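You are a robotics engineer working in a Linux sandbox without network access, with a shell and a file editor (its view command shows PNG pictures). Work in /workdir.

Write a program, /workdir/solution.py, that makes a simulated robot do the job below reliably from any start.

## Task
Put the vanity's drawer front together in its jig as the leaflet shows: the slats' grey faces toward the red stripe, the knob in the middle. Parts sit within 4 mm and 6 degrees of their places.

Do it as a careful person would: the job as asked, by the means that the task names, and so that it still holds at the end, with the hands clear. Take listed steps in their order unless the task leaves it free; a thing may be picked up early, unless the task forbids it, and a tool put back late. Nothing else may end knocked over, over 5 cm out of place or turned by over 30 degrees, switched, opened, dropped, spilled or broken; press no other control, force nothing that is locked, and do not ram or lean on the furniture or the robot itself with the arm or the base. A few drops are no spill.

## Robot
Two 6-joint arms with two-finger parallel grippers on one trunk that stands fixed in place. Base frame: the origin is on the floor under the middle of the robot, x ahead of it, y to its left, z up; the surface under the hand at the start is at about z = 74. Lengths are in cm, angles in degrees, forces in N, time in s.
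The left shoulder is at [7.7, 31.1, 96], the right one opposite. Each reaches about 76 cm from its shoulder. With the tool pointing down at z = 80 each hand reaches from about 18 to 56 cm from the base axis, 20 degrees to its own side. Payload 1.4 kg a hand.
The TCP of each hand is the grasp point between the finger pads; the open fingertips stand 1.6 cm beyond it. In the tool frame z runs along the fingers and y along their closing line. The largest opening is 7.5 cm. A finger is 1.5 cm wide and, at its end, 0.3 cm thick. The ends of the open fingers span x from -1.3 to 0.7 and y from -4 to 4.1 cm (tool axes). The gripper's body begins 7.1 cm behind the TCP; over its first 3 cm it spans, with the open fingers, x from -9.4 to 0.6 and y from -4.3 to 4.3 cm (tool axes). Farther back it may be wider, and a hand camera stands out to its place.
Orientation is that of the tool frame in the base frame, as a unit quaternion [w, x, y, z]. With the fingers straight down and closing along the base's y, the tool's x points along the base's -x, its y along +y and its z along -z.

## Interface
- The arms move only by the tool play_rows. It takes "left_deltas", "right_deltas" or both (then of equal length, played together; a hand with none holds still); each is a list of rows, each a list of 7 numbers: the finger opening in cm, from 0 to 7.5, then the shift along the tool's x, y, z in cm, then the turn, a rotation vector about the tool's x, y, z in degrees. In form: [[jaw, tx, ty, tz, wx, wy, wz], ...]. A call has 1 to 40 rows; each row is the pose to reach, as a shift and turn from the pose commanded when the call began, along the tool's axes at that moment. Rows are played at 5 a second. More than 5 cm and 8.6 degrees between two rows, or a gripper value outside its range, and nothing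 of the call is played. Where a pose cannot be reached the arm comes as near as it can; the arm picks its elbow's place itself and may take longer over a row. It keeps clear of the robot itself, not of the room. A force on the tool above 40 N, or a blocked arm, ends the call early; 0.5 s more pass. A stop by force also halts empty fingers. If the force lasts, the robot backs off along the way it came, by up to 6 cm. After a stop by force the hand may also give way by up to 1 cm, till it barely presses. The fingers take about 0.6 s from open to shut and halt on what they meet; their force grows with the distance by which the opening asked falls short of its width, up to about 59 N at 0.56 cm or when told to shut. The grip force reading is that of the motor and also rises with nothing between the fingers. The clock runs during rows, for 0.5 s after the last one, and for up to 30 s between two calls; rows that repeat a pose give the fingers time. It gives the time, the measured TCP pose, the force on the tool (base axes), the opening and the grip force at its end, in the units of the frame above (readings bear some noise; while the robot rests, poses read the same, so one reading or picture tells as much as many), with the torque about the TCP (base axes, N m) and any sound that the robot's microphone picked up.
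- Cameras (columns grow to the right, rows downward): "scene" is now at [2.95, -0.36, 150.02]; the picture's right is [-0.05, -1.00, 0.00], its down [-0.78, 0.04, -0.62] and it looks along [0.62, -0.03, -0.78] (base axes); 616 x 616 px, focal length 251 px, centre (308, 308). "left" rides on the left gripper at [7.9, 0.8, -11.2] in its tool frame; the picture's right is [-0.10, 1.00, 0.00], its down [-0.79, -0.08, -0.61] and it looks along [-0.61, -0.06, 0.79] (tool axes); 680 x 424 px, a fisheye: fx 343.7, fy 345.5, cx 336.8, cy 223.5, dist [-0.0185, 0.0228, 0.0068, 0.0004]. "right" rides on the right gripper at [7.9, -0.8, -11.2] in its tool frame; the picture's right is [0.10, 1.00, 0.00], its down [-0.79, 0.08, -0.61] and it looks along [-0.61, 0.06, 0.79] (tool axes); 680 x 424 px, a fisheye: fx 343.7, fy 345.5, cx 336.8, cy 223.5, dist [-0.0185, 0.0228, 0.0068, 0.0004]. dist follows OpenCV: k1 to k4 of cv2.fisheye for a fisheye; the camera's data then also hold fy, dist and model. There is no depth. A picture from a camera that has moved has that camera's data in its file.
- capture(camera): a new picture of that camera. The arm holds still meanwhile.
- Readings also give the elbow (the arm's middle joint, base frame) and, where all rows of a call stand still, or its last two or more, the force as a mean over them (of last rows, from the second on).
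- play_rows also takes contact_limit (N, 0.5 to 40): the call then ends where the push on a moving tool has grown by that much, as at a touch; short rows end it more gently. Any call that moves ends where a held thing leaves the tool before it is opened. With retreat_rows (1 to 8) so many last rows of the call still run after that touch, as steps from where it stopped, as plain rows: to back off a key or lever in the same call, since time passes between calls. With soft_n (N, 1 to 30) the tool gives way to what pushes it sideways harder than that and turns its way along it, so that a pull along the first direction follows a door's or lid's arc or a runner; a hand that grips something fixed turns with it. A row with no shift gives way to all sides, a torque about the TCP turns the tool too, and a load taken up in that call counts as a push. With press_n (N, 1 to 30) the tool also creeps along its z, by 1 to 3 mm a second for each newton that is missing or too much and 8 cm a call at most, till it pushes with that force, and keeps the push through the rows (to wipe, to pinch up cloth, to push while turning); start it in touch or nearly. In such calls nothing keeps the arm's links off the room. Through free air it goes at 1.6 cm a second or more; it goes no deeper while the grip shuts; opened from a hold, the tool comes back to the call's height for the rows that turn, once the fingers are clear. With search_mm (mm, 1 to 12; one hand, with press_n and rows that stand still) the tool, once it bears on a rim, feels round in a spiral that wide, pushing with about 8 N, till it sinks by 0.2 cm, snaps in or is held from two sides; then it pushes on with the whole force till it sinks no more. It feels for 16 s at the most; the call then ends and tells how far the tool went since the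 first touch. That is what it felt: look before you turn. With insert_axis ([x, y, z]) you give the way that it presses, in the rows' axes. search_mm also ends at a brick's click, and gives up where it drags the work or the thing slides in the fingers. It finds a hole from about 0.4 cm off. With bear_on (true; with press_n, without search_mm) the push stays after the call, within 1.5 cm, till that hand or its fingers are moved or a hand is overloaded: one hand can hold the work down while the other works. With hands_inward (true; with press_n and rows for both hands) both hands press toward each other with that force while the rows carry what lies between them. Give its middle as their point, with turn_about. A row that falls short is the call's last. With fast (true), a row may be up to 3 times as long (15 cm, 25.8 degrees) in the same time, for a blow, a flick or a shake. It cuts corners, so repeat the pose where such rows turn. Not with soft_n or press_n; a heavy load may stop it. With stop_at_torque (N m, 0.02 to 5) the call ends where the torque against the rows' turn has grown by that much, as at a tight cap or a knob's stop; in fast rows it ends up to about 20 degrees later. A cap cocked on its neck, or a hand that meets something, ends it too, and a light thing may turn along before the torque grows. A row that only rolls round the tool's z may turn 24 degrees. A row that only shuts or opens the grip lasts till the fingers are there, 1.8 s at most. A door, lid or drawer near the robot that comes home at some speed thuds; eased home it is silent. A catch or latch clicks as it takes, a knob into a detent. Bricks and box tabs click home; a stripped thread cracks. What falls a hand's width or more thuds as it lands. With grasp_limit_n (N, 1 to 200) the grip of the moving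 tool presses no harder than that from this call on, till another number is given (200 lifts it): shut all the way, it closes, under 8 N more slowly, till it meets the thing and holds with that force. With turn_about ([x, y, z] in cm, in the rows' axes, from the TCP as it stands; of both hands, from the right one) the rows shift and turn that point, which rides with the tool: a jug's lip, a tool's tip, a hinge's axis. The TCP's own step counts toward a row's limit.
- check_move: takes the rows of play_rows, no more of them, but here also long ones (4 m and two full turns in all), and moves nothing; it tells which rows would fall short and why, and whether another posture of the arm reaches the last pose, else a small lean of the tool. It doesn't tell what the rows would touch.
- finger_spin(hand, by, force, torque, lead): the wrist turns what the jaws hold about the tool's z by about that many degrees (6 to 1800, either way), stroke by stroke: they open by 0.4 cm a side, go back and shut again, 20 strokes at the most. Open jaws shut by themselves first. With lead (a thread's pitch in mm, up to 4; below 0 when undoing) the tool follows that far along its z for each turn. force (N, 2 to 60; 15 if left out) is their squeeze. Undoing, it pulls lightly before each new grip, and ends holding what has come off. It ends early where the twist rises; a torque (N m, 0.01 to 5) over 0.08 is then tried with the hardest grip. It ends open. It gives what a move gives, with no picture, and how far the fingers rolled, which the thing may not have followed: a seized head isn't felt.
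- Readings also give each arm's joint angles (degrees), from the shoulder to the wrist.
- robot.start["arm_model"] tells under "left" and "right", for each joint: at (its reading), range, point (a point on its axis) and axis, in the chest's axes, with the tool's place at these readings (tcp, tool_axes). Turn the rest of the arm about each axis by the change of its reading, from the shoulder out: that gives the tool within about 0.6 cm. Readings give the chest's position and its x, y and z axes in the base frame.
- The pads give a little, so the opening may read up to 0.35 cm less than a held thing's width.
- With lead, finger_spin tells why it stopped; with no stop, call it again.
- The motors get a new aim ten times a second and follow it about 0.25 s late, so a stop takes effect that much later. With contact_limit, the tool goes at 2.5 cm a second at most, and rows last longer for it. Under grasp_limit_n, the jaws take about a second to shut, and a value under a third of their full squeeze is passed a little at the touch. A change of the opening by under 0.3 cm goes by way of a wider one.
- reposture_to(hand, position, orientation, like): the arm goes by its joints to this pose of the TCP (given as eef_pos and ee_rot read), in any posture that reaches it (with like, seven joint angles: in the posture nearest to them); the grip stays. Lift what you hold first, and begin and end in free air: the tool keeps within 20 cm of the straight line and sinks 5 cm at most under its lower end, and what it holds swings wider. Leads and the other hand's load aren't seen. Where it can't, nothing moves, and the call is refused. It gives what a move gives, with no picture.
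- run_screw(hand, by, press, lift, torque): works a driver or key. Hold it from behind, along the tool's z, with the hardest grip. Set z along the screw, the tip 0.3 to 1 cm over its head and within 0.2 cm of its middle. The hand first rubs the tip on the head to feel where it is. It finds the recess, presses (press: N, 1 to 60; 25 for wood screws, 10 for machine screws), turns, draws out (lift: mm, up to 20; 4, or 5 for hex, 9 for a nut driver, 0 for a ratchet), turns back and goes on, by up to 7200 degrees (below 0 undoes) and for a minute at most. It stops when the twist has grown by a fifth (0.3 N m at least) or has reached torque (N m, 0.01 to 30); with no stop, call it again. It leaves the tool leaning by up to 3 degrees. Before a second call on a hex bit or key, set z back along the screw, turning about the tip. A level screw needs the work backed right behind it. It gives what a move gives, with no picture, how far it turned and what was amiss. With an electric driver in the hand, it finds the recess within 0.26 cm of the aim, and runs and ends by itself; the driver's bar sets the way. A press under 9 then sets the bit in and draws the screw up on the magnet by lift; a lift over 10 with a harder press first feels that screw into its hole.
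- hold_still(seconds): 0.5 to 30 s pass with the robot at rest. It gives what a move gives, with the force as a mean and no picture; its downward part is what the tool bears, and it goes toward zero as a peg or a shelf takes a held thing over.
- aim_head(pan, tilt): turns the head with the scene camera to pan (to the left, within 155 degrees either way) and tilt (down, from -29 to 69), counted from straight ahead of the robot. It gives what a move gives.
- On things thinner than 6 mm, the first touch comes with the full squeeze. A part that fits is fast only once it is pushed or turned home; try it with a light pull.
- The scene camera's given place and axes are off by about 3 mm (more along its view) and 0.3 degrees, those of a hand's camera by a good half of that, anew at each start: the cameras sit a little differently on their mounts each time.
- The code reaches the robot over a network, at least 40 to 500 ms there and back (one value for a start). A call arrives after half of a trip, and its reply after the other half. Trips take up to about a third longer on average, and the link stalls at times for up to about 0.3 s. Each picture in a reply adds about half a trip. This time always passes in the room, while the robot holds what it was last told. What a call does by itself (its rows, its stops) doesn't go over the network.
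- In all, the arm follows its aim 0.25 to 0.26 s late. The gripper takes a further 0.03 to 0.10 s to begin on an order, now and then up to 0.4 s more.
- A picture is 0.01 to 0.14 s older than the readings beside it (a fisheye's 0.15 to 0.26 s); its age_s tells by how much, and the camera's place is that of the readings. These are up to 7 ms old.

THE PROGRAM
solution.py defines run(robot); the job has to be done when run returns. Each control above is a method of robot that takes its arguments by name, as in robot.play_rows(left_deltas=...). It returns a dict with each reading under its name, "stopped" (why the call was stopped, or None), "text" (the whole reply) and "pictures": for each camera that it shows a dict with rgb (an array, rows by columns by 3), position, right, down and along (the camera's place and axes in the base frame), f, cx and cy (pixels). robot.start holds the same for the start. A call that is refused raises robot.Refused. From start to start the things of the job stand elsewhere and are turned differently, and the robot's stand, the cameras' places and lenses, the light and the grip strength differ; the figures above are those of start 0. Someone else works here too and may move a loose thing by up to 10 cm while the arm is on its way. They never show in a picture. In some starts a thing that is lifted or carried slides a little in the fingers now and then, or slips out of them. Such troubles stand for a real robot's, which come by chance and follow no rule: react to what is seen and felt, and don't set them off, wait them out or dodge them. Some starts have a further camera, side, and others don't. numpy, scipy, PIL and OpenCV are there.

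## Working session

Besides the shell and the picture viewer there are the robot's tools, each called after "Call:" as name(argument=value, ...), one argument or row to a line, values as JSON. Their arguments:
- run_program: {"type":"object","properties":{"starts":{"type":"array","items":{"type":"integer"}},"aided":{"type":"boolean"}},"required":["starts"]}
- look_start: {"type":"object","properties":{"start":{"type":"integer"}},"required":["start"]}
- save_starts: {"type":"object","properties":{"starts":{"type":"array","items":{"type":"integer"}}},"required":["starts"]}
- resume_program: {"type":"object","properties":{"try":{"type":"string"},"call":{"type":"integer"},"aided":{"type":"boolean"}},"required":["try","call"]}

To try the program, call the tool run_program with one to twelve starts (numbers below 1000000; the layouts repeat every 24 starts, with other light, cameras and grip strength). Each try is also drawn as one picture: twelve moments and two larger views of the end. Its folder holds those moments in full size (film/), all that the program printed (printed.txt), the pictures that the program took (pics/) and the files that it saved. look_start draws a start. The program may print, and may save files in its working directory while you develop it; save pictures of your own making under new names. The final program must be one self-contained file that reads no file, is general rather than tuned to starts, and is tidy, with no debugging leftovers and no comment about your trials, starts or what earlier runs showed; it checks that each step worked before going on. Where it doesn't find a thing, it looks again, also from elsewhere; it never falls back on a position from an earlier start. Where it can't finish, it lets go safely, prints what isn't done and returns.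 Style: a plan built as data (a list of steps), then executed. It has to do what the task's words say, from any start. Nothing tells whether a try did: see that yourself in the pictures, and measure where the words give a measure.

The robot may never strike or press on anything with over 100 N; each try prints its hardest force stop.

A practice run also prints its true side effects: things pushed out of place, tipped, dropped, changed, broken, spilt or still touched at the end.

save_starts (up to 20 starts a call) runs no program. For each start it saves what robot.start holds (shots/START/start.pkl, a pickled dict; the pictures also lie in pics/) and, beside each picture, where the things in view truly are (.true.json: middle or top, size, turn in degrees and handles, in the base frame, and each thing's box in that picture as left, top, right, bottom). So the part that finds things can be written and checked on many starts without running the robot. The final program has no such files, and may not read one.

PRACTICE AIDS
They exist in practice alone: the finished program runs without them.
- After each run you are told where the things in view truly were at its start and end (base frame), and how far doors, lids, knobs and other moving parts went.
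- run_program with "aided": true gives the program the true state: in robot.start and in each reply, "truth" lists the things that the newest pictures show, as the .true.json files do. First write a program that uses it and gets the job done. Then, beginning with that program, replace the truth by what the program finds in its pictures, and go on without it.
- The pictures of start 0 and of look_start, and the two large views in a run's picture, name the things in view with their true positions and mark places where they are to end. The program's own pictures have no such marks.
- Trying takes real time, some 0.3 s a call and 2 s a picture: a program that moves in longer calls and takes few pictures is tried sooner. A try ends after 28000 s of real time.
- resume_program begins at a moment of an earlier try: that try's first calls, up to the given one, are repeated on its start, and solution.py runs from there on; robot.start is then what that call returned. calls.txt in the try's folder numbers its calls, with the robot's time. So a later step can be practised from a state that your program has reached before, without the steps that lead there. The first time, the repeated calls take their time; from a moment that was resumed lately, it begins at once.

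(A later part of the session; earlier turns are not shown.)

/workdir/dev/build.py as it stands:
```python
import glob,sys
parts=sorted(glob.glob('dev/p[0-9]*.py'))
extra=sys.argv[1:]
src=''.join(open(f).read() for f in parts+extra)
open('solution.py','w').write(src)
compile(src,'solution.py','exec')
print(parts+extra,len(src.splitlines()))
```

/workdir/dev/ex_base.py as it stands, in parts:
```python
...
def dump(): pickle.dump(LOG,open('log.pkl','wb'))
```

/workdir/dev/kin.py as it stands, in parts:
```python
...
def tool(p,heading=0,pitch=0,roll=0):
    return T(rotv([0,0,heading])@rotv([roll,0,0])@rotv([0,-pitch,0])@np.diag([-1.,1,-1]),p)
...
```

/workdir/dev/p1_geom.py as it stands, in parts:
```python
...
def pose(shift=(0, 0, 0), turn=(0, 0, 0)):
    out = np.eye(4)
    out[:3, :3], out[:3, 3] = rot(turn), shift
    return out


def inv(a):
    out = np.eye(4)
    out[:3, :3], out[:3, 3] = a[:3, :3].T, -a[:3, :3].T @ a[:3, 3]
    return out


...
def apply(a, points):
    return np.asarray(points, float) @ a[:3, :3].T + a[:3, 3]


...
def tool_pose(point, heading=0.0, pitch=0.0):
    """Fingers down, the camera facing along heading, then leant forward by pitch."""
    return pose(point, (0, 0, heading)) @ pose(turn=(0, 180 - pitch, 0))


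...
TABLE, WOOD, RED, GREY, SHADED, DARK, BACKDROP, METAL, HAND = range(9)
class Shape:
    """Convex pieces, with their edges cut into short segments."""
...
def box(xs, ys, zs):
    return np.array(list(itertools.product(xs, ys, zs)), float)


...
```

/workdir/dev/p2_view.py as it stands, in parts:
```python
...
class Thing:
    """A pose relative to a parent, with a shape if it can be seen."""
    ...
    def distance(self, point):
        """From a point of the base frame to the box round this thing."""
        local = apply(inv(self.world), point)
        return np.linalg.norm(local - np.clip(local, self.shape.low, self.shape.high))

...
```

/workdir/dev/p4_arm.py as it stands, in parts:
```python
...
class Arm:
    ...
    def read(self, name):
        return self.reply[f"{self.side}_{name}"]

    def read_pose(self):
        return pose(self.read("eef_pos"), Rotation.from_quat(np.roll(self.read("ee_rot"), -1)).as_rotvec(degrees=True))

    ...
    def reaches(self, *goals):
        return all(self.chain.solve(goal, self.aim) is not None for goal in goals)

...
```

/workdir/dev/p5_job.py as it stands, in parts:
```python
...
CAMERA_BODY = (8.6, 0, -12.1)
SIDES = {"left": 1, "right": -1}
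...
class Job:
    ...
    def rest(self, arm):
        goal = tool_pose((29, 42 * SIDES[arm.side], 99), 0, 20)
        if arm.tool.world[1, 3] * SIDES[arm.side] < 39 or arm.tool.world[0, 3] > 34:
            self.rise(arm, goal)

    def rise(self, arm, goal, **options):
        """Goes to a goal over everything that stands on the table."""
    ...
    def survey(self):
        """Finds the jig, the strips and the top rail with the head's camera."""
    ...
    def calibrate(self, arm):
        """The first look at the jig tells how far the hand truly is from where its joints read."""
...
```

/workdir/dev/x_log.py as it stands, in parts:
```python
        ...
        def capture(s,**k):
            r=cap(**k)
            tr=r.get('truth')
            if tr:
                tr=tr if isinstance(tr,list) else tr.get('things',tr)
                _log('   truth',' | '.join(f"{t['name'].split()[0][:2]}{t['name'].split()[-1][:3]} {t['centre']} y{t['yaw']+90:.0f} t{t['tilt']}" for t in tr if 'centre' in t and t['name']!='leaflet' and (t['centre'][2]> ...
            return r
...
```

View /workdir/v/a.png

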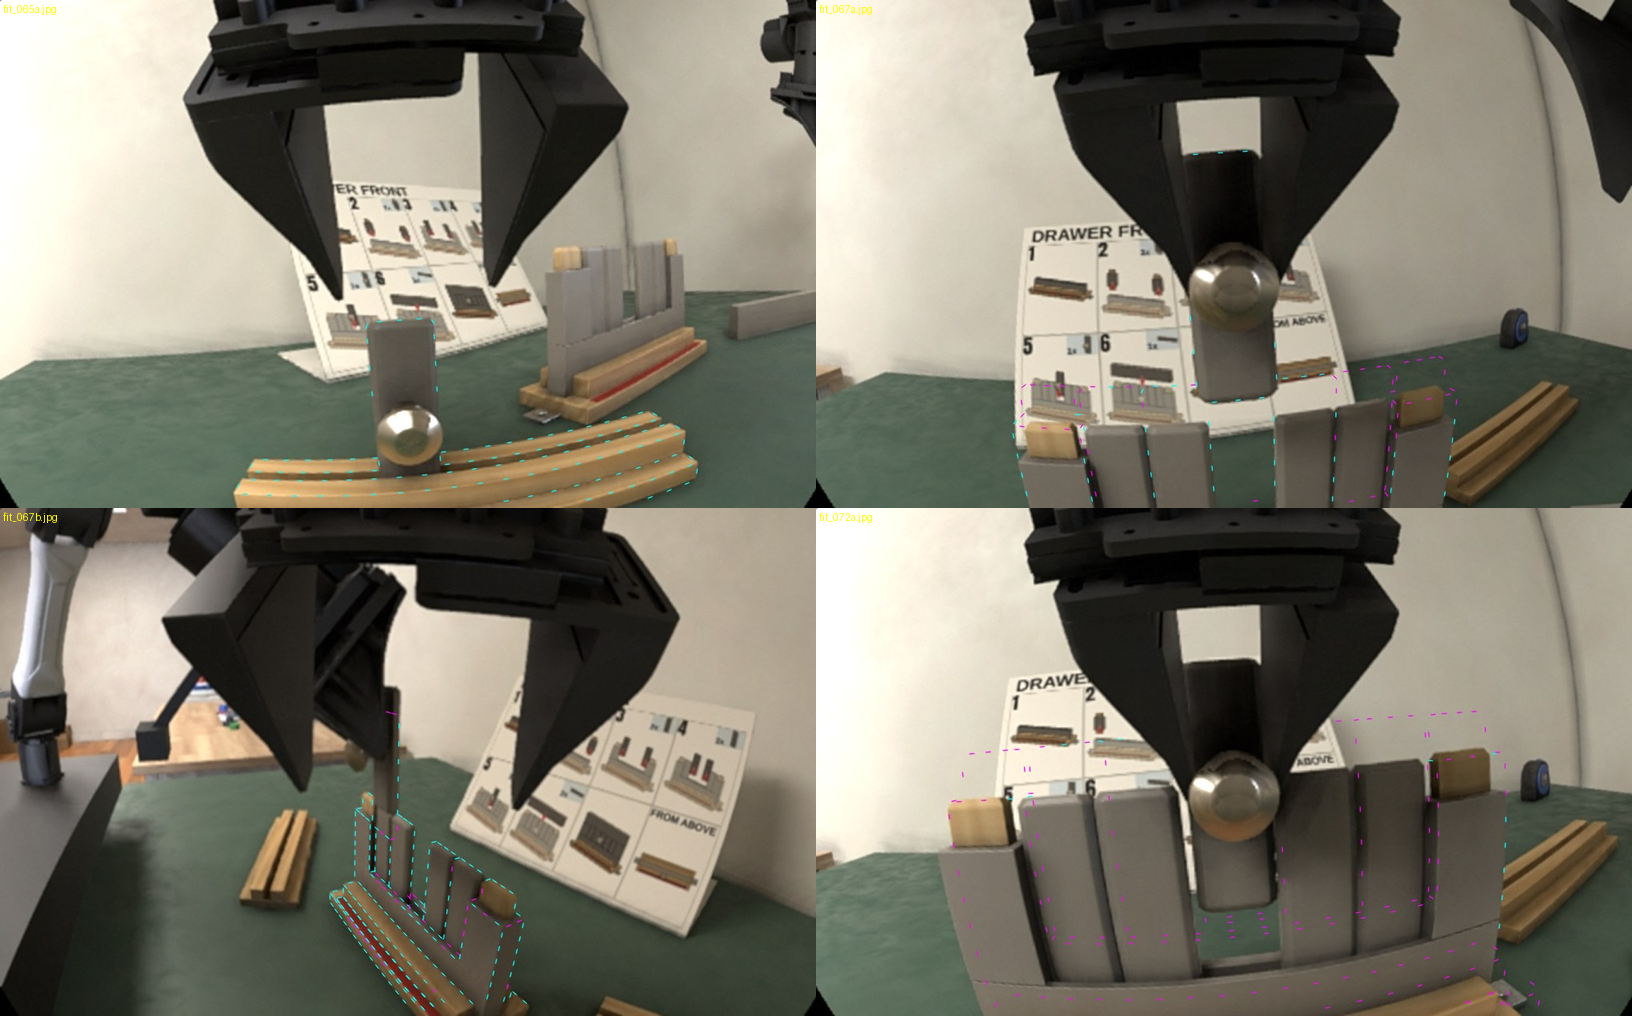

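```bash
cd /workdir; cat > dev/corr.py <<'E'
import sys,re,numpy as np
L=open(sys.argv[1]+'/log.txt').read().splitlines();side=sys.argv[2];cur=None;rows=[]
for i,l in enumerate(L):
    m=re.match(r' (left|right) (\S+) n\d+ t\S+ at \[(.*?)\]',l)
    if m: cur=m.groups()
    if l.startswith('== do'): rows.append(l[6:34])
    m=re.match(r'  fit#(\d+) r(\d+) (\w+):(\S+)',l)
    if m and cur and cur[0]==side and L[i+1].startswith('      tool'):
        v=np.array(L[i+1].split('[')[1].split(']')[0].split(),float)
        if np.abs(v).max()>0.25: rows.append(f'   #{m[1]} {m[3]}:{m[4]} at {np.array(cur[2].split(),float).round()} {v}')
print('\n'.join(rows))
E
python3 dev/corr.py runs/011_start29 left | grep -v right; grep -A4 'fit#65 ' runs/011_start29/log.txt | cut -c1-150
```

```text
[('stile', 'left', 10.01)] 6
   #5 jig:0.99 at [40.  0. 96.] [-0.6   0.32  0.85  2.14  2.13  0.16]
   #6 strip:0.69 at [35. 23. 91.] [ 0.41  0.01  0.8   0.39  1.53 -0.09]
   #8 strip:0.86 at [35. 14. 89.] [-0.05  0.14 -0.26  0.09 -0.57 -0.17]
   #9 jig:0.99 at [40.  5. 96.] [-0.08  0.27 -0.83  1.11 -0.25 -0.03]
   #11 jig:0.97 at [48.  5. 88.] [-0.09 -0.57 -0.26  0.83  0.02  0.23]
   #15 jig:0.99 at [39.  0. 94.] [ 0.04  0.57  0.19 -0.82 -0.06 -0.22]
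[('slat', 'left', 6.5)] 187s
   #33 strip:0.84 at [36. 23. 91.] [ 0.48  0.03  0.91  0.19  0.29 -0.15]
   #35 strip:0.95 at [37. 20. 89.] [-0.18  0.01 -0.41 -0.25 -0.32  0.12]
   #36 jig:0.99 at [41.  2. 96.] [ 0.17  0.16 -1.09  0.26 -1.22  0.12]
   #38 jig:0.96 at [48.  0. 91.] [-0.24 -0.51 -0.4   0.   -0.31  0.12]
   #42 jig:0.99 at [39. -2. 94.] [ 0.54  0.85  0.55 -0.37  0.62 -0.05]
[('slat', 'left', 3.27)] 245
   #43 strip:0.89 at [35. 23. 91.] [ 0.38  0.02  0.65  0.44  0.39 -0.17]
   #45 strip:0.95 at [42. 31. 89.] [-0.45 -0.07 -0.58  0.18 -0.09 -0.15]
   #46 jig:0.99 at [41. -1. 96.] [-0.12 -0.12 -0.54 -0.12 -1.06  0.23]
   #48 jig:0.95 at [48. -3. 90.] [-0.27 -0.41 -0.25  0.5  -0.31  0.06]
   #52 jig:0.99 at [39. -3. 94.] [ 0.38  0.53  0.39 -0.36  0.78 -0.03]
[('knob slat', 'left', 0.0)]
   #63 strip:0.93 at [35. 24. 91.] [ 0.44  0.06  0.79  0.31  0.52 -0.1 ]
   #65 strip:0.98 at [37. 27. 88.] [ 0.14 -0.07  0.15  0.4   0.06 -0.5 ]
   #75 jig:0.05 at [46. -5. 86.] [ 0.18  0.11  0.32 -0.11  0.14  0.19]
   #76 jig:0.00 at [44. -4. 86.] [-0.32  0.01 -0.13  0.12 -0.23  0.01]
   #78 jig:0.26 at [41.  2. 86.] [ 0.16 -0.17  0.24  0.19 -0.26  0.11]
   #79 jig:0.25 at [41.  2. 86.] [-0.08 -0.16  0.37  0.25  0.24  0.14]
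  fit#65 r12 strip:0.98 knob slat:0.92
      tool [ 0.14 -0.07  0.15  0.4   0.06 -0.5 ] 
      strip [-0.29  0.49  0.    0.    0.   -0.01]  at [ 41.3   21.61  74.     0.     0.   -24.47]
      knob slat [-0.   -0.09  0.    0.29  0.04 -0.01]  at [ 42.65  24.63  80.08   0.07  -2.49 -24.5 ]
 left go<pick n19 t347.9 at [40.28 25.77 80.03] err [-0.05  0.08 -0.05] F[-0.6, -0.1, -0.5] w5.17 
```

```bash
cd /workdir; cat dev/calib.py | head -80; cat dev/G.json | head -c 400; python3 -c "
import pickle;c=pickle.load(open('dev/cams.pkl','rb'));print(type(c),len(c));print(list(c.items())[:1] if isinstance(c,dict) else c[0])"; cat runs/011_start29/pics/004_left.json
```

```text
for f in ('p1_geom','p2_view','shapes_par','dbg'): exec(open(f'dev/{f}.py').read())
import pickle,json,time
L=pickle.load(open('runs/005_start0/log.pkl','rb'))[:-19]+pickle.load(open('runs/005_start0/log.pkl','rb'))[-10:]
L=[l for l in L if l[0]!='step']
L4=pickle.load(open('runs/004_start0/log.pkl','rb'))
L+=L4[2:9]+L4[-7:]
G.update(bx=4,bx2=4,cx1=2.9,sx0=3.0,sx1=3.9)
try: G.update(json.load(open('dev/G.json')))
except Exception: pass
S=make(G)
tr=json.load(open('shots/0/pics/000_scene.true.json'))['things']
things=[]
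for t in tr:
    k,P=from_truth(t);things.append(Thing(S[k],P,name=k))
jig=Thing(S['jig'],pose((48.3,-4.95,74),(0,0,0)),name='jig');things.append(jig)
mask={}
for c in('left','right'):
    m=np.percentile([l[2]['pictures'][c]['rgb'].max(2) for l in L if l[1]==c],85,axis=0)
    sd=np.percentile([np.abs(l[2]['pictures'][c]['rgb'][...,1].astype(float)-l[2]['pictures'][c]['rgb'][...,0]) for l in L if l[1]==c],85,axis=0)
    m=((m<95)&(sd<6)).astype(np.uint8);m[:160]=0;m[390:,190:520]=1
    mask[c]=cv2.dilate(cv2.morphologyEx(m,cv2.MORPH_CLOSE,np.ones((9,9))),np.ones((7,7)))
class MV(View):
    def inside(s,p,margin=3):
        ok=View.inside(s,p,margin);q=np.clip(p.astype(int),0,s.size-1)
        return ok&(s.mask[q[...,1],q[...,0]]==0)
V=[]
for tag,c,r in L:
    if c=='scene': continue
    v=MV(r['pictures'][c]);v.mask=mask[c];v.c0=v.camera.local.copy();v.r=r;v.c=c
    s=fit([v],things,{v.camera:[.5]*3+[2]*3},radii=(24,10,5))
    print(len(V),c,np.array(list(s.values())),twist(inv(v.c0)@v.camera.local))
    V.append(v)
keys=[k for k in G if k not in ()]
free={v.camera:[1]*3+[3]*3 for v in V}
for t in things: free[t]=[.1,.1,.0,.0,.0,.5] if t.name in('strip','rail') else [1,1,0,0,0,1] if t.name=='jig' else [.1,.1,.02,.3,1,.5]
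pri={t:t.local.copy() for t in free}
sp=np.concatenate([np.maximum(s,1e-4) for s in free.values()])
for it in range(7):
    S=make(G)
    for t in things: t.shape=S[t.name]
    dS=[]
    for k in keys:
        S2=make({**G,k:G[k]+.0021})
        d={}
        for n in S:
            m0=S[n].ends.mean(1);m1=S2[n].ends.mean(1)
            if m0.shape!=m1.shape or np.abs(m0-m1).max()>.01: print('topology',k,n);d[n]=m0*0
            else: d[n]=(m1-m0)/.0021
        dS.append(d)
    Js=[];sh=[];st=[];tw=[]
    for v in V:
        e=Edges(v,things,things,[6,5,4,3,3,3,3][it])
        J=e.slopes(things,free)*sp
        ac=np.stack([((v.pixels(e.points+d)-e.middle)*e.normal).sum(1) for d in .02*np.eye(3)],1)/.02
        Jp=np.zeros((len(J),len(keys)))
        for i,t in enumerate(things):
            m=e.owner==i
            for j in range(len(keys)): Jp[m,j]=((dS[j][t.name][e.source[m]]@t.world[:3,:3].T)*ac[m]).sum(1)
        Js.append(np.c_[J,Jp*.2]);sh.append(e.shift);st.append(e.strength);tw.append(e.trust)
    J=np.vstack(Js);sh=np.vstack(sh);st=np.vstack(st);tw=np.concatenate(tw)
    dr=np.r_[np.concatenate([twist(inv(pri[t])@t.local) for t in free])/sp,np.zeros(len(keys))]
    x=np.zeros(J.shape[1])
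    for b in ((3,2,1.5,1.2,1) if it<2 else (1.5,1,.8,.8)):
        w=st*np.exp(-.5*((sh-(J@x)[:,None])/b)**2);w/=.05+w.sum(1,keepdims=True)
        H=J.T@(J*(tw*w.sum(1)/b**2)[:,None])+np.eye(len(x))
        x=np.linalg.solve(H,J.T@(tw*(w*sh).sum(1)/b**2)-dr)
    for t,s in zip(free,(x[:len(sp)]*sp).reshape(-1,6)): t.local=t.local@pose(s[:3],s[3:])
    for k,d in zip(keys,x[len(sp):]*.2): G[k]=float(G[k]+d)
    G['leadz']=max(G['leadz'],.05);G['lead']=max(G['lead'],.03)
    print(it,np.sqrt((w*(sh-(J@x)[:,None])**2).sum()/w.sum()),{k:round(G[k],3) for k in keys})
print(dict(zip(keys,(np.sqrt(np.diag(np.linalg.inv(H)))[len(sp):]*.2).round(3).tolist())))
json.dump(G,open('dev/G.json','w'))
for t in things: print(t.name,twist(t.local),twist(inv(pri[t])@t.local))
for i,v in enumerate(V): print(i,v.c,twist(inv(v.c0)@v.camera.local))
pickle.dump([(v.c,v.r,v.c0,v.camera.local) for v in V],open('dev/cams.pkl','wb'))
S=make(G)
for t in things: t.shape=S[t.name]
tile([overlay(V[1],things,3,(0,0,370,200)),overlay(V[7],things,3,(200,0,570,240)),overlay(V[12],things,3,(240,0,610,220)),overlay(V[-13],things,3,(100,100,470,340))],'v/a.png')
{"bx": 3.9935533124572027, "bx2": 4.063950915594816, "by": 12.509771824506029, "bz": 1.4296314911484833, "cx0": 1.0422875289490654, "cx1": 2.8741022305741692, "cy": 10.974331952030871, "cz": 3.1839190311718553, "sx0": 2.9292587190654276, "sx1": 3.777115512277659, "sy": 10.994493758814706, "rz": 5.935787428070513, "gw": 0.402914104935052, "lead": 0.03, "leadz": 0.05993893689151814, "gy": 8.12181203<class 'list'> 47
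('left', {'stopped': None, 'text': 'taken', 'taken': '', 'truth': [{'name': 'drawer stile', 'centre': [44.3, 17.0, 80.1], 'size': [3.8, 2.0, 9.8], 'yaw': -107.0, 'tilt': 0, 'foot_top_z': [75.2, 85.0]}, {'name': 'plain slat', 'centre': [46.2, 23.2, 80.1], 'size': [3.2, 0.8, 9.8], 'yaw': -107.0, 'tilt': 0, 'foot_top_z': [75.2, 85.0]}, {'name': 'plain slat', 'centre': [49.9, 35.3, 80.1], 'size': [3.2, 0.8, 9.8], 'yaw': -107.0, 'tilt': 0, 'foot_top_z': [75.2, 85.0]}, {'name': 'knob slat', 'centre': [46.6, 29.9, 80.0], 'size': [3.2, 3.6, 9.8], 'yaw': -107.0, 'tilt': 2, 'foot_top_z': [75.1, 85.0]}, {'name': 'plain slat', 'centre': [56.4, -17.4, 80.1], 'size': [3.2, 0.8, 9.8], 'yaw': -103.0, 'tilt': 0, 'foot_top_z': [75.2, 85.0]}, {'name': 'plain slat', 'centre': [53.3, -31.1, 80.1], 'size': [3.2, 0.8, 9.8], 'yaw': -103.0, 'tilt': 0, 'foot_top_z': [75.2, 85.0]}, {'name': 'drawer stile', 'centre': [54.9, -24.2, 80.1], 'size': [3.8, 2.0, 9.8], 'yaw': -103.0, 'tilt': 0, 'foot_top_z': [75.2, 85.0]}, {'name': 'grooved rail', 'centre': [34.4, -25.2, 76.2], 'size': [23.8, 2.0, 4.5], 'yaw': -91.0, 'tilt': 0, 'foot_top_z': [74.0, 78.5]}, {'name': 'slotted strip', 'centre': [47.1, 26.0, 75.3], 'size': [25.0, 7.0, 2.6], 'yaw': -107.0, 'tilt': 0, 'foot_top_z': [74.0, 76.6]}, {'name': 'slotted strip', 'centre': [54.4, -26.2, 75.3], 'size': [25.0, 7.0, 2.6], 'yaw': -103.0, 'tilt': 0, 'foot_top_z': [74.0, 76.6]}, {'name': 'leaflet', 'centre': [73.5, -14.2, 87.3], 'size': [42.0, 19.3, 26.5], 'yaw': -91.0, 'tilt': 0, 'foot_top_z': [74.0, 100.5]}], 'pictures': {'left': {'position': array([ 27.92,   4.88, 103.31]), 'right': array([ 0.1   ,  0.995 , -0.0103]), 'down': array([ 0.7857, -0.0727,  0.6143]), 'along': array([ 0.6104, -0.0694, -0.789 ]), 'f': 343.7, 'cx': 336.8, 'cy': 223.5, 'fy': 345.5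, 'dist': array([-0.0185,  0.0228,  0.0068,  0.0004]), 'model': 'fisheye', 'age_s': 0.169, 'rgb': array([[[  0,   0,   0],
        [  0,   0,   0],
        [  0,   0,   0],
        ...,
        [  0,   0,   0],
        [  0,   0,   0],
        [  0,   0,   1]],

       [[  0,   0,   0],
        [  0,   0,   0],
        [  0,   0,   0],
        ...,
        [  0,   0,   0],
        [  0,   0,   1],
        [  0,   0,   1]],

       [[  0,   0,   0],
        [  1,   1,   1],
        [  0,   0,   0],
        ...,
        [  0,   0,   0],
        [  0,   0,   1],
        [  0,   0,   0]],

       ...,

       [[114, 108,  92],
        [113, 108,  91],
        [113, 108,  91],
        ...,
        [183, 175, 158],
        [182, 175, 158],
        [184, 176, 159]],

       [[113, 107,  91],
        [112, 107,  91],
        [112, 108,  91],
        ...,
        [186, 178, 161],
        [183, 176, 160],
        [174, 167, 151]],

       [[113, 106,  91],
        [113, 107,  92],
        [111, 106,  90],
        ...,
        [184, 176, 161],
        [175, 168, 153],
        [ 94,  89,  75]]], shape=(424, 680, 3), dtype=uint8)}}}, array([[ 9.99955891e-02,  7.85728850e-01,  6.10435136e-01,
         2.79200000e+01],
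       [ 9.94935333e-01, -7.26558781e-02, -6.94608201e-02,
         4.88000000e+00],
       [-1.02256695e-02,  6.14289262e-01, -7.89014663e-01,
         1.03310000e+02],
       [ 0.00000000e+00,  0.00000000e+00,  0.00000000e+00,
         1.00000000e+00]]), array([[ 1.61066897e-01,  7.89828034e-01,  5.91801598e-01,
         2.84950603e+01],
       [ 9.86925798e-01, -1.32486335e-01, -9.17869342e-02,
         5.71896936e+00],
       [ 5.90973088e-03,  5.98848101e-01, -8.00840825e-01,
         1.02863380e+02],
       [ 0.00000000e+00,  0.00000000e+00,  0.00000000e+00,
         1.00000000e+00]]))cat: runs/011_start29/pics/004_left.json: No such file or directory
```

```bash
cd /workdir; cat > dev/x_cal.py <<'E'
import pickle
def run(robot):
    job=Job(robot); job.survey(); rec=[]
    tr=robot.start['truth']; tr=tr if isinstance(tr,list) else tr['things']
    blocks=[]
    for t in tr:
        if t['name'] in('slotted strip','grooved rail'):
            P=pose((*t['centre'][:2],74),(0,0,t['yaw']+90))
            blocks.append(Thing(Shape([(box((-4,4),(-13,13),(0,11 if 'strip' in t['name'] else 5)),WOOD)]),P))
    blocks.append(job.jig)
    rng=np.random.default_rng(1)
    for side,arm in job.arms.items():
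        s=SIDES[side]; job.calibrate(arm); n=0
        while n<30:
            p=np.array([rng.uniform(32,56),-5+s*rng.uniform(-3,42),rng.uniform(80,98)])
            h=rng.uniform(-35,35) if side=='left' or n%5 else rng.uniform(60,100)
            G=tool_pose(p,h,rng.uniform(20,55))@pose(turn=(rng.uniform(-5,5),0,0))
            cam=apply(G,CAMERA_BODY)
            if cam[2]<80 or min(b.distance(q) for b in blocks for q in(p,cam,(p+cam)/2))<5.5 or not arm.reaches(G): continue
            C=G@arm.camera.local
            seen=0
            for b in blocks:
                l=apply(inv(C),apply(b.world,[(0,-10,1),(0,10,1),(0,0,1)]))
                seen+=((np.abs(np.degrees(np.arctan2(l[:,0],l[:,2])))<50)&(np.abs(np.degrees(np.arctan2(l[:,1],l[:,2])))<30)).sum()*(1 if b.shape.high[2]!=5 else .5)
            if seen<5: continue
            try: job.rise(arm,G,settle=True)
            except Trouble as t: print(t); continue
            r=robot.capture(camera=side); n+=1
            rec.append(dict(side=side,pic=r['pictures'][side],read=arm.read_pose(),joints=arm.joints-arm.offsets,belief=arm.tool.world,cam=arm.camera.local))
        job.rest(arm)
    pickle.dump(dict(rec=rec,truth=tr,model=robot.start['arm_model'],chest=(robot.start['chest position'],robot.start['chest axes']),jig=job.jig.world),open('cal.pkl','wb'))
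E
python3 dev/build.py dev/x_cal.py
```

```text
['dev/p1_geom.py', 'dev/p1b_shapes.py', 'dev/p2_view.py', 'dev/p3_find.py', 'dev/p4_arm.py', 'dev/p5_job.py', 'dev/x_cal.py'] 1100
```

Call:
run_program(
  starts=[29,31,44,47],
  aided=true,
)

```text
start 29: the program crashed; ended at 96 s after 35 calls; force stops 0; side effects: none; picture: runs/012_start29/film.png
truly, at the start (base frame, cm): drawer stile middle [37.9, 11.4, 80.1], turned -114.0 degrees; plain slat middle [40.6, 17.3, 80.1], turned -114.0 degrees; plain slat middle [45.7, 28.9, 80.1], turned -114.0 degrees; knob slat middle [41.7, 23.9, 80.0], turned -114.0 degrees; plain slat middle [56.6, -25.6, 80.1], turned -71.0 degrees; plain slat middle [61.2, -38.8, 80.1], turned -71.0 degrees; drawer stile middle [58.9, -32.2, 80.1], turned -71.0 degrees; grooved rail middle [36.5, -35.0, 76.2], turned -122.0 degrees; slotted strip middle [41.8, 20.1, 75.3], turned -114.0 degrees
truly, at the end (base frame, cm): drawer stile middle [37.9, 11.4, 80.1], turned -114.0 degrees; plain slat middle [40.6, 17.3, 80.1], turned -114.0 degrees; plain slat middle [45.7, 28.9, 80.1], turned -114.0 degrees; knob slat middle [41.7, 23.9, 80.0], turned -114.0 degrees; plain slat middle [56.6, -25.6, 80.1], turned -71.0 degrees; plain slat middle [61.2, -38.8, 80.1], turned -71.0 degrees; drawer stile middle [58.9, -32.2, 80.1], turned -71.0 degrees; grooved rail middle [36.5, -35.0, 76.2], turned -122.0 degrees; slotted strip middle [41.8, 20.1, 75.3], turned -114.0 degrees
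Traceback (most recent call last):
  File "solution.py", line 1095, in run
    try: job.rise(arm,G,settle=True)
         ~~~~~~~~^^^^^^^^^^^^^^^^^^^
  File "solution.py", line 744, in rise
    arm.go(*over, goal, **options)
    ~~~~~~^^^^^^^^^^^^^^^^^^^^^^^^
  File "solution.py", line 639, in go
    stopped = self.play(path + list(path[-1] + np.outer(self.FADING if settle else [0], self.SHAKE)))
  File "solution.py", line 598, in play
    self.update(self.robot.play_rows(**{f"{self.side}_deltas": rows}, **options))
                ~~~~~~~~~~~~~~~~~~~~^^^^^^^^^^^^^^^^^^^^^^^^^^^^^^^^^^^^^^^^^^^^
Refused: row 1 steps farther than a row can; nothing moved

start 31: the program ran to its end; ended at 356 s after 127 calls; force stops 0; side effects: none; picture: runs/012_start31/film.png
truly, at the start (base frame, cm): drawer stile middle [43.4, 16.0, 80.1], turned -95.0 degrees; plain slat middle [44.0, 22.5, 80.1], turned -95.0 degrees; plain slat middle [45.1, 35.1, 80.1], turned -95.0 degrees; knob slat middle [43.0, 29.1, 80.0], turned -95.0 degrees; plain slat middle [51.4, -26.9, 80.1], turned -83.0 degrees; plain slat middle [53.1, -40.8, 80.1], turned -83.0 degrees; drawer stile middle [52.2, -33.9, 80.1], turned -83.0 degrees; grooved rail middle [37.9, -25.9, 76.2], turned -90.0 degrees; slotted strip middle [44.2, 25.5, 75.3], turned -95.0 degrees; slotted strip middle [52.5, -35.9, 75.3], turned -83.0 degrees
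truly, at the end (base frame, cm): drawer stile middle [43.4, 16.0, 80.1], turned -95.0 degrees; plain slat middle [44.0, 22.5, 80.1], turned -95.0 degrees; plain slat middle [45.1, 35.1, 80.1], turned -95.0 degrees; knob slat middle [43.0, 29.1, 80.0], turned -95.0 degrees; plain slat middle [51.4, -26.9, 80.1], turned -83.0 degrees; plain slat middle [53.1, -40.8, 80.1], turned -83.0 degrees; drawer stile middle [52.2, -33.9, 80.1], turned -83.0 degrees; grooved rail middle [37.9, -25.9, 76.2], turned -90.0 degrees; slotted strip middle [44.2, 25.5, 75.3], turned -95.0 degrees; slotted strip middle [52.5, -35.9, 75.3], turned -83.0 degrees

start 44: the program ran to its end; ended at 383 s after 127 calls; force stops 0; side effects: none; picture: runs/012_start44/film.png
truly, at the start (base frame, cm): drawer stile middle [42.2, 19.5, 80.1], turned -105.0 degrees; plain slat middle [43.8, 25.8, 80.1], turned -105.0 degrees; plain slat middle [47.0, 38.1, 80.1], turned -105.0 degrees; knob slat middle [43.9, 32.5, 80.0], turned -105.0 degrees; plain slat middle [55.7, -25.4, 80.1], turned -90.0 degrees; plain slat middle [55.6, -39.4, 80.1], turned -90.0 degrees; drawer stile middle [55.7, -32.4, 80.1], turned -90.0 degrees; grooved rail middle [37.1, -35.4, 76.2], turned -64.0 degrees; slotted strip middle [44.5, 28.7, 75.3], turned -105.0 degrees; slotted strip middle [55.7, -34.4, 75.3], turned -90.0 degrees
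truly, at the end (base frame, cm): drawer stile middle [42.2, 19.5, 80.1], turned -105.0 degrees; plain slat middle [43.8, 25.8, 80.1], turned -105.0 degrees; plain slat middle [47.0, 38.1, 80.1], turned -105.0 degrees; knob slat middle [43.9, 32.5, 80.0], turned -105.0 degrees; plain slat middle [55.7, -25.4, 80.1], turned -90.0 degrees; plain slat middle [55.6, -39.4, 80.1], turned -90.0 degrees; drawer stile middle [55.7, -32.4, 80.1], turned -90.0 degrees; grooved rail middle [37.1, -35.4, 76.2], turned -64.0 degrees; slotted strip middle [44.5, 28.7, 75.3], turned -105.0 degrees; slotted strip middle [55.7, -34.4, 75.3], turned -90.0 degrees

start 47: the program ran to its end; ended at 402 s after 129 calls; force stops 0; side effects: none; picture: runs/012_start47/film.png
truly, at the start (base frame, cm): drawer stile middle [53.0, 12.9, 80.1], turned -65.0 degrees; plain slat middle [50.3, 18.8, 80.1], turned -65.0 degrees; plain slat middle [45.0, 30.3, 80.1], turned -65.0 degrees; knob slat middle [46.1, 24.0, 80.0], turned -65.0 degrees; plain slat middle [59.9, -14.4, 80.1], turned -82.0 degrees; plain slat middle [61.9, -28.3, 80.1], turned -82.0 degrees; drawer stile middle [60.9, -21.3, 80.1], turned -82.0 degrees; grooved rail middle [44.7, -38.7, 76.2], turned -61.0 degrees; slotted strip middle [61.1, -23.3, 75.3], turned -82.0 degrees; slotted strip middle [49.0, 21.5, 75.3], turned -65.0 degrees
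truly, at the end (base frame, cm): drawer stile middle [53.0, 12.9, 80.1], turned -65.0 degrees; plain slat middle [50.3, 18.8, 80.1], turned -65.0 degrees; plain slat middle [45.0, 30.3, 80.1], turned -65.0 degrees; knob slat middle [46.1, 24.0, 80.0], turned -65.0 degrees; plain slat middle [59.9, -14.4, 80.1], turned -82.0 degrees; plain slat middle [61.9, -28.3, 80.1], turned -82.0 degrees; drawer stile middle [60.9, -21.3, 80.1], turned -82.0 degrees; grooved rail middle [44.7, -38.7, 76.2], turned -61.0 degrees; slotted strip middle [49.0, 21.5, 75.3], turned -65.0 degrees; slotted strip middle [61.1, -23.3, 75.3], turned -82.0 degrees
```

```bash
cd /workdir; ls; ls dev; wc -l dev/*.py; cat dev/build.py
```

```text
dev
pics
runs
shots
solution.py
start0
v
G.json
build.py
calib.py
cams.pkl
corr.py
dbg.py
ex_base.py
kin.py
layouts.pkl
load.py
mont.py
p1_geom.py
p1b_shapes.py
p2_view.py
p3_find.py
p4_arm.py
p5_job.py
resid.py
scan.py
shapes_par.py
show.sh
t_find.py
t_knob.py
t_reach.py
t_reach2.py
t_reach3.py
x_cal.py
x_fric.py
x_log.py
    7 dev/build.py
   78 dev/calib.py
   11 dev/corr.py
   25 dev/dbg.py
   44 dev/ex_base.py
   32 dev/kin.py
    3 dev/load.py
   16 dev/mont.py
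  115 dev/p1_geom.py
   44 dev/p1b_shapes.py
  249 dev/p2_view.py
  104 dev/p3_find.py
  173 dev/p4_arm.py
  384 dev/p5_job.py
   30 dev/resid.py
   18 dev/scan.py
   20 dev/shapes_par.py
   19 dev/t_find.py
   21 dev/t_knob.py
   32 dev/t_reach.py
   32 dev/t_reach2.py
   17 dev/t_reach3.py
   31 dev/x_cal.py
   26 dev/x_fric.py
   88 dev/x_log.py
 1619 total
import glob,sys
parts=sorted(glob.glob('dev/p[0-9]*.py'))
extra=sys.argv[1:]
src=''.join(open(f).read() for f in parts+extra)
open('solution.py','w').write(src)
compile(src,'solution.py','exec')
print(parts+extra,len(src.splitlines()))
```

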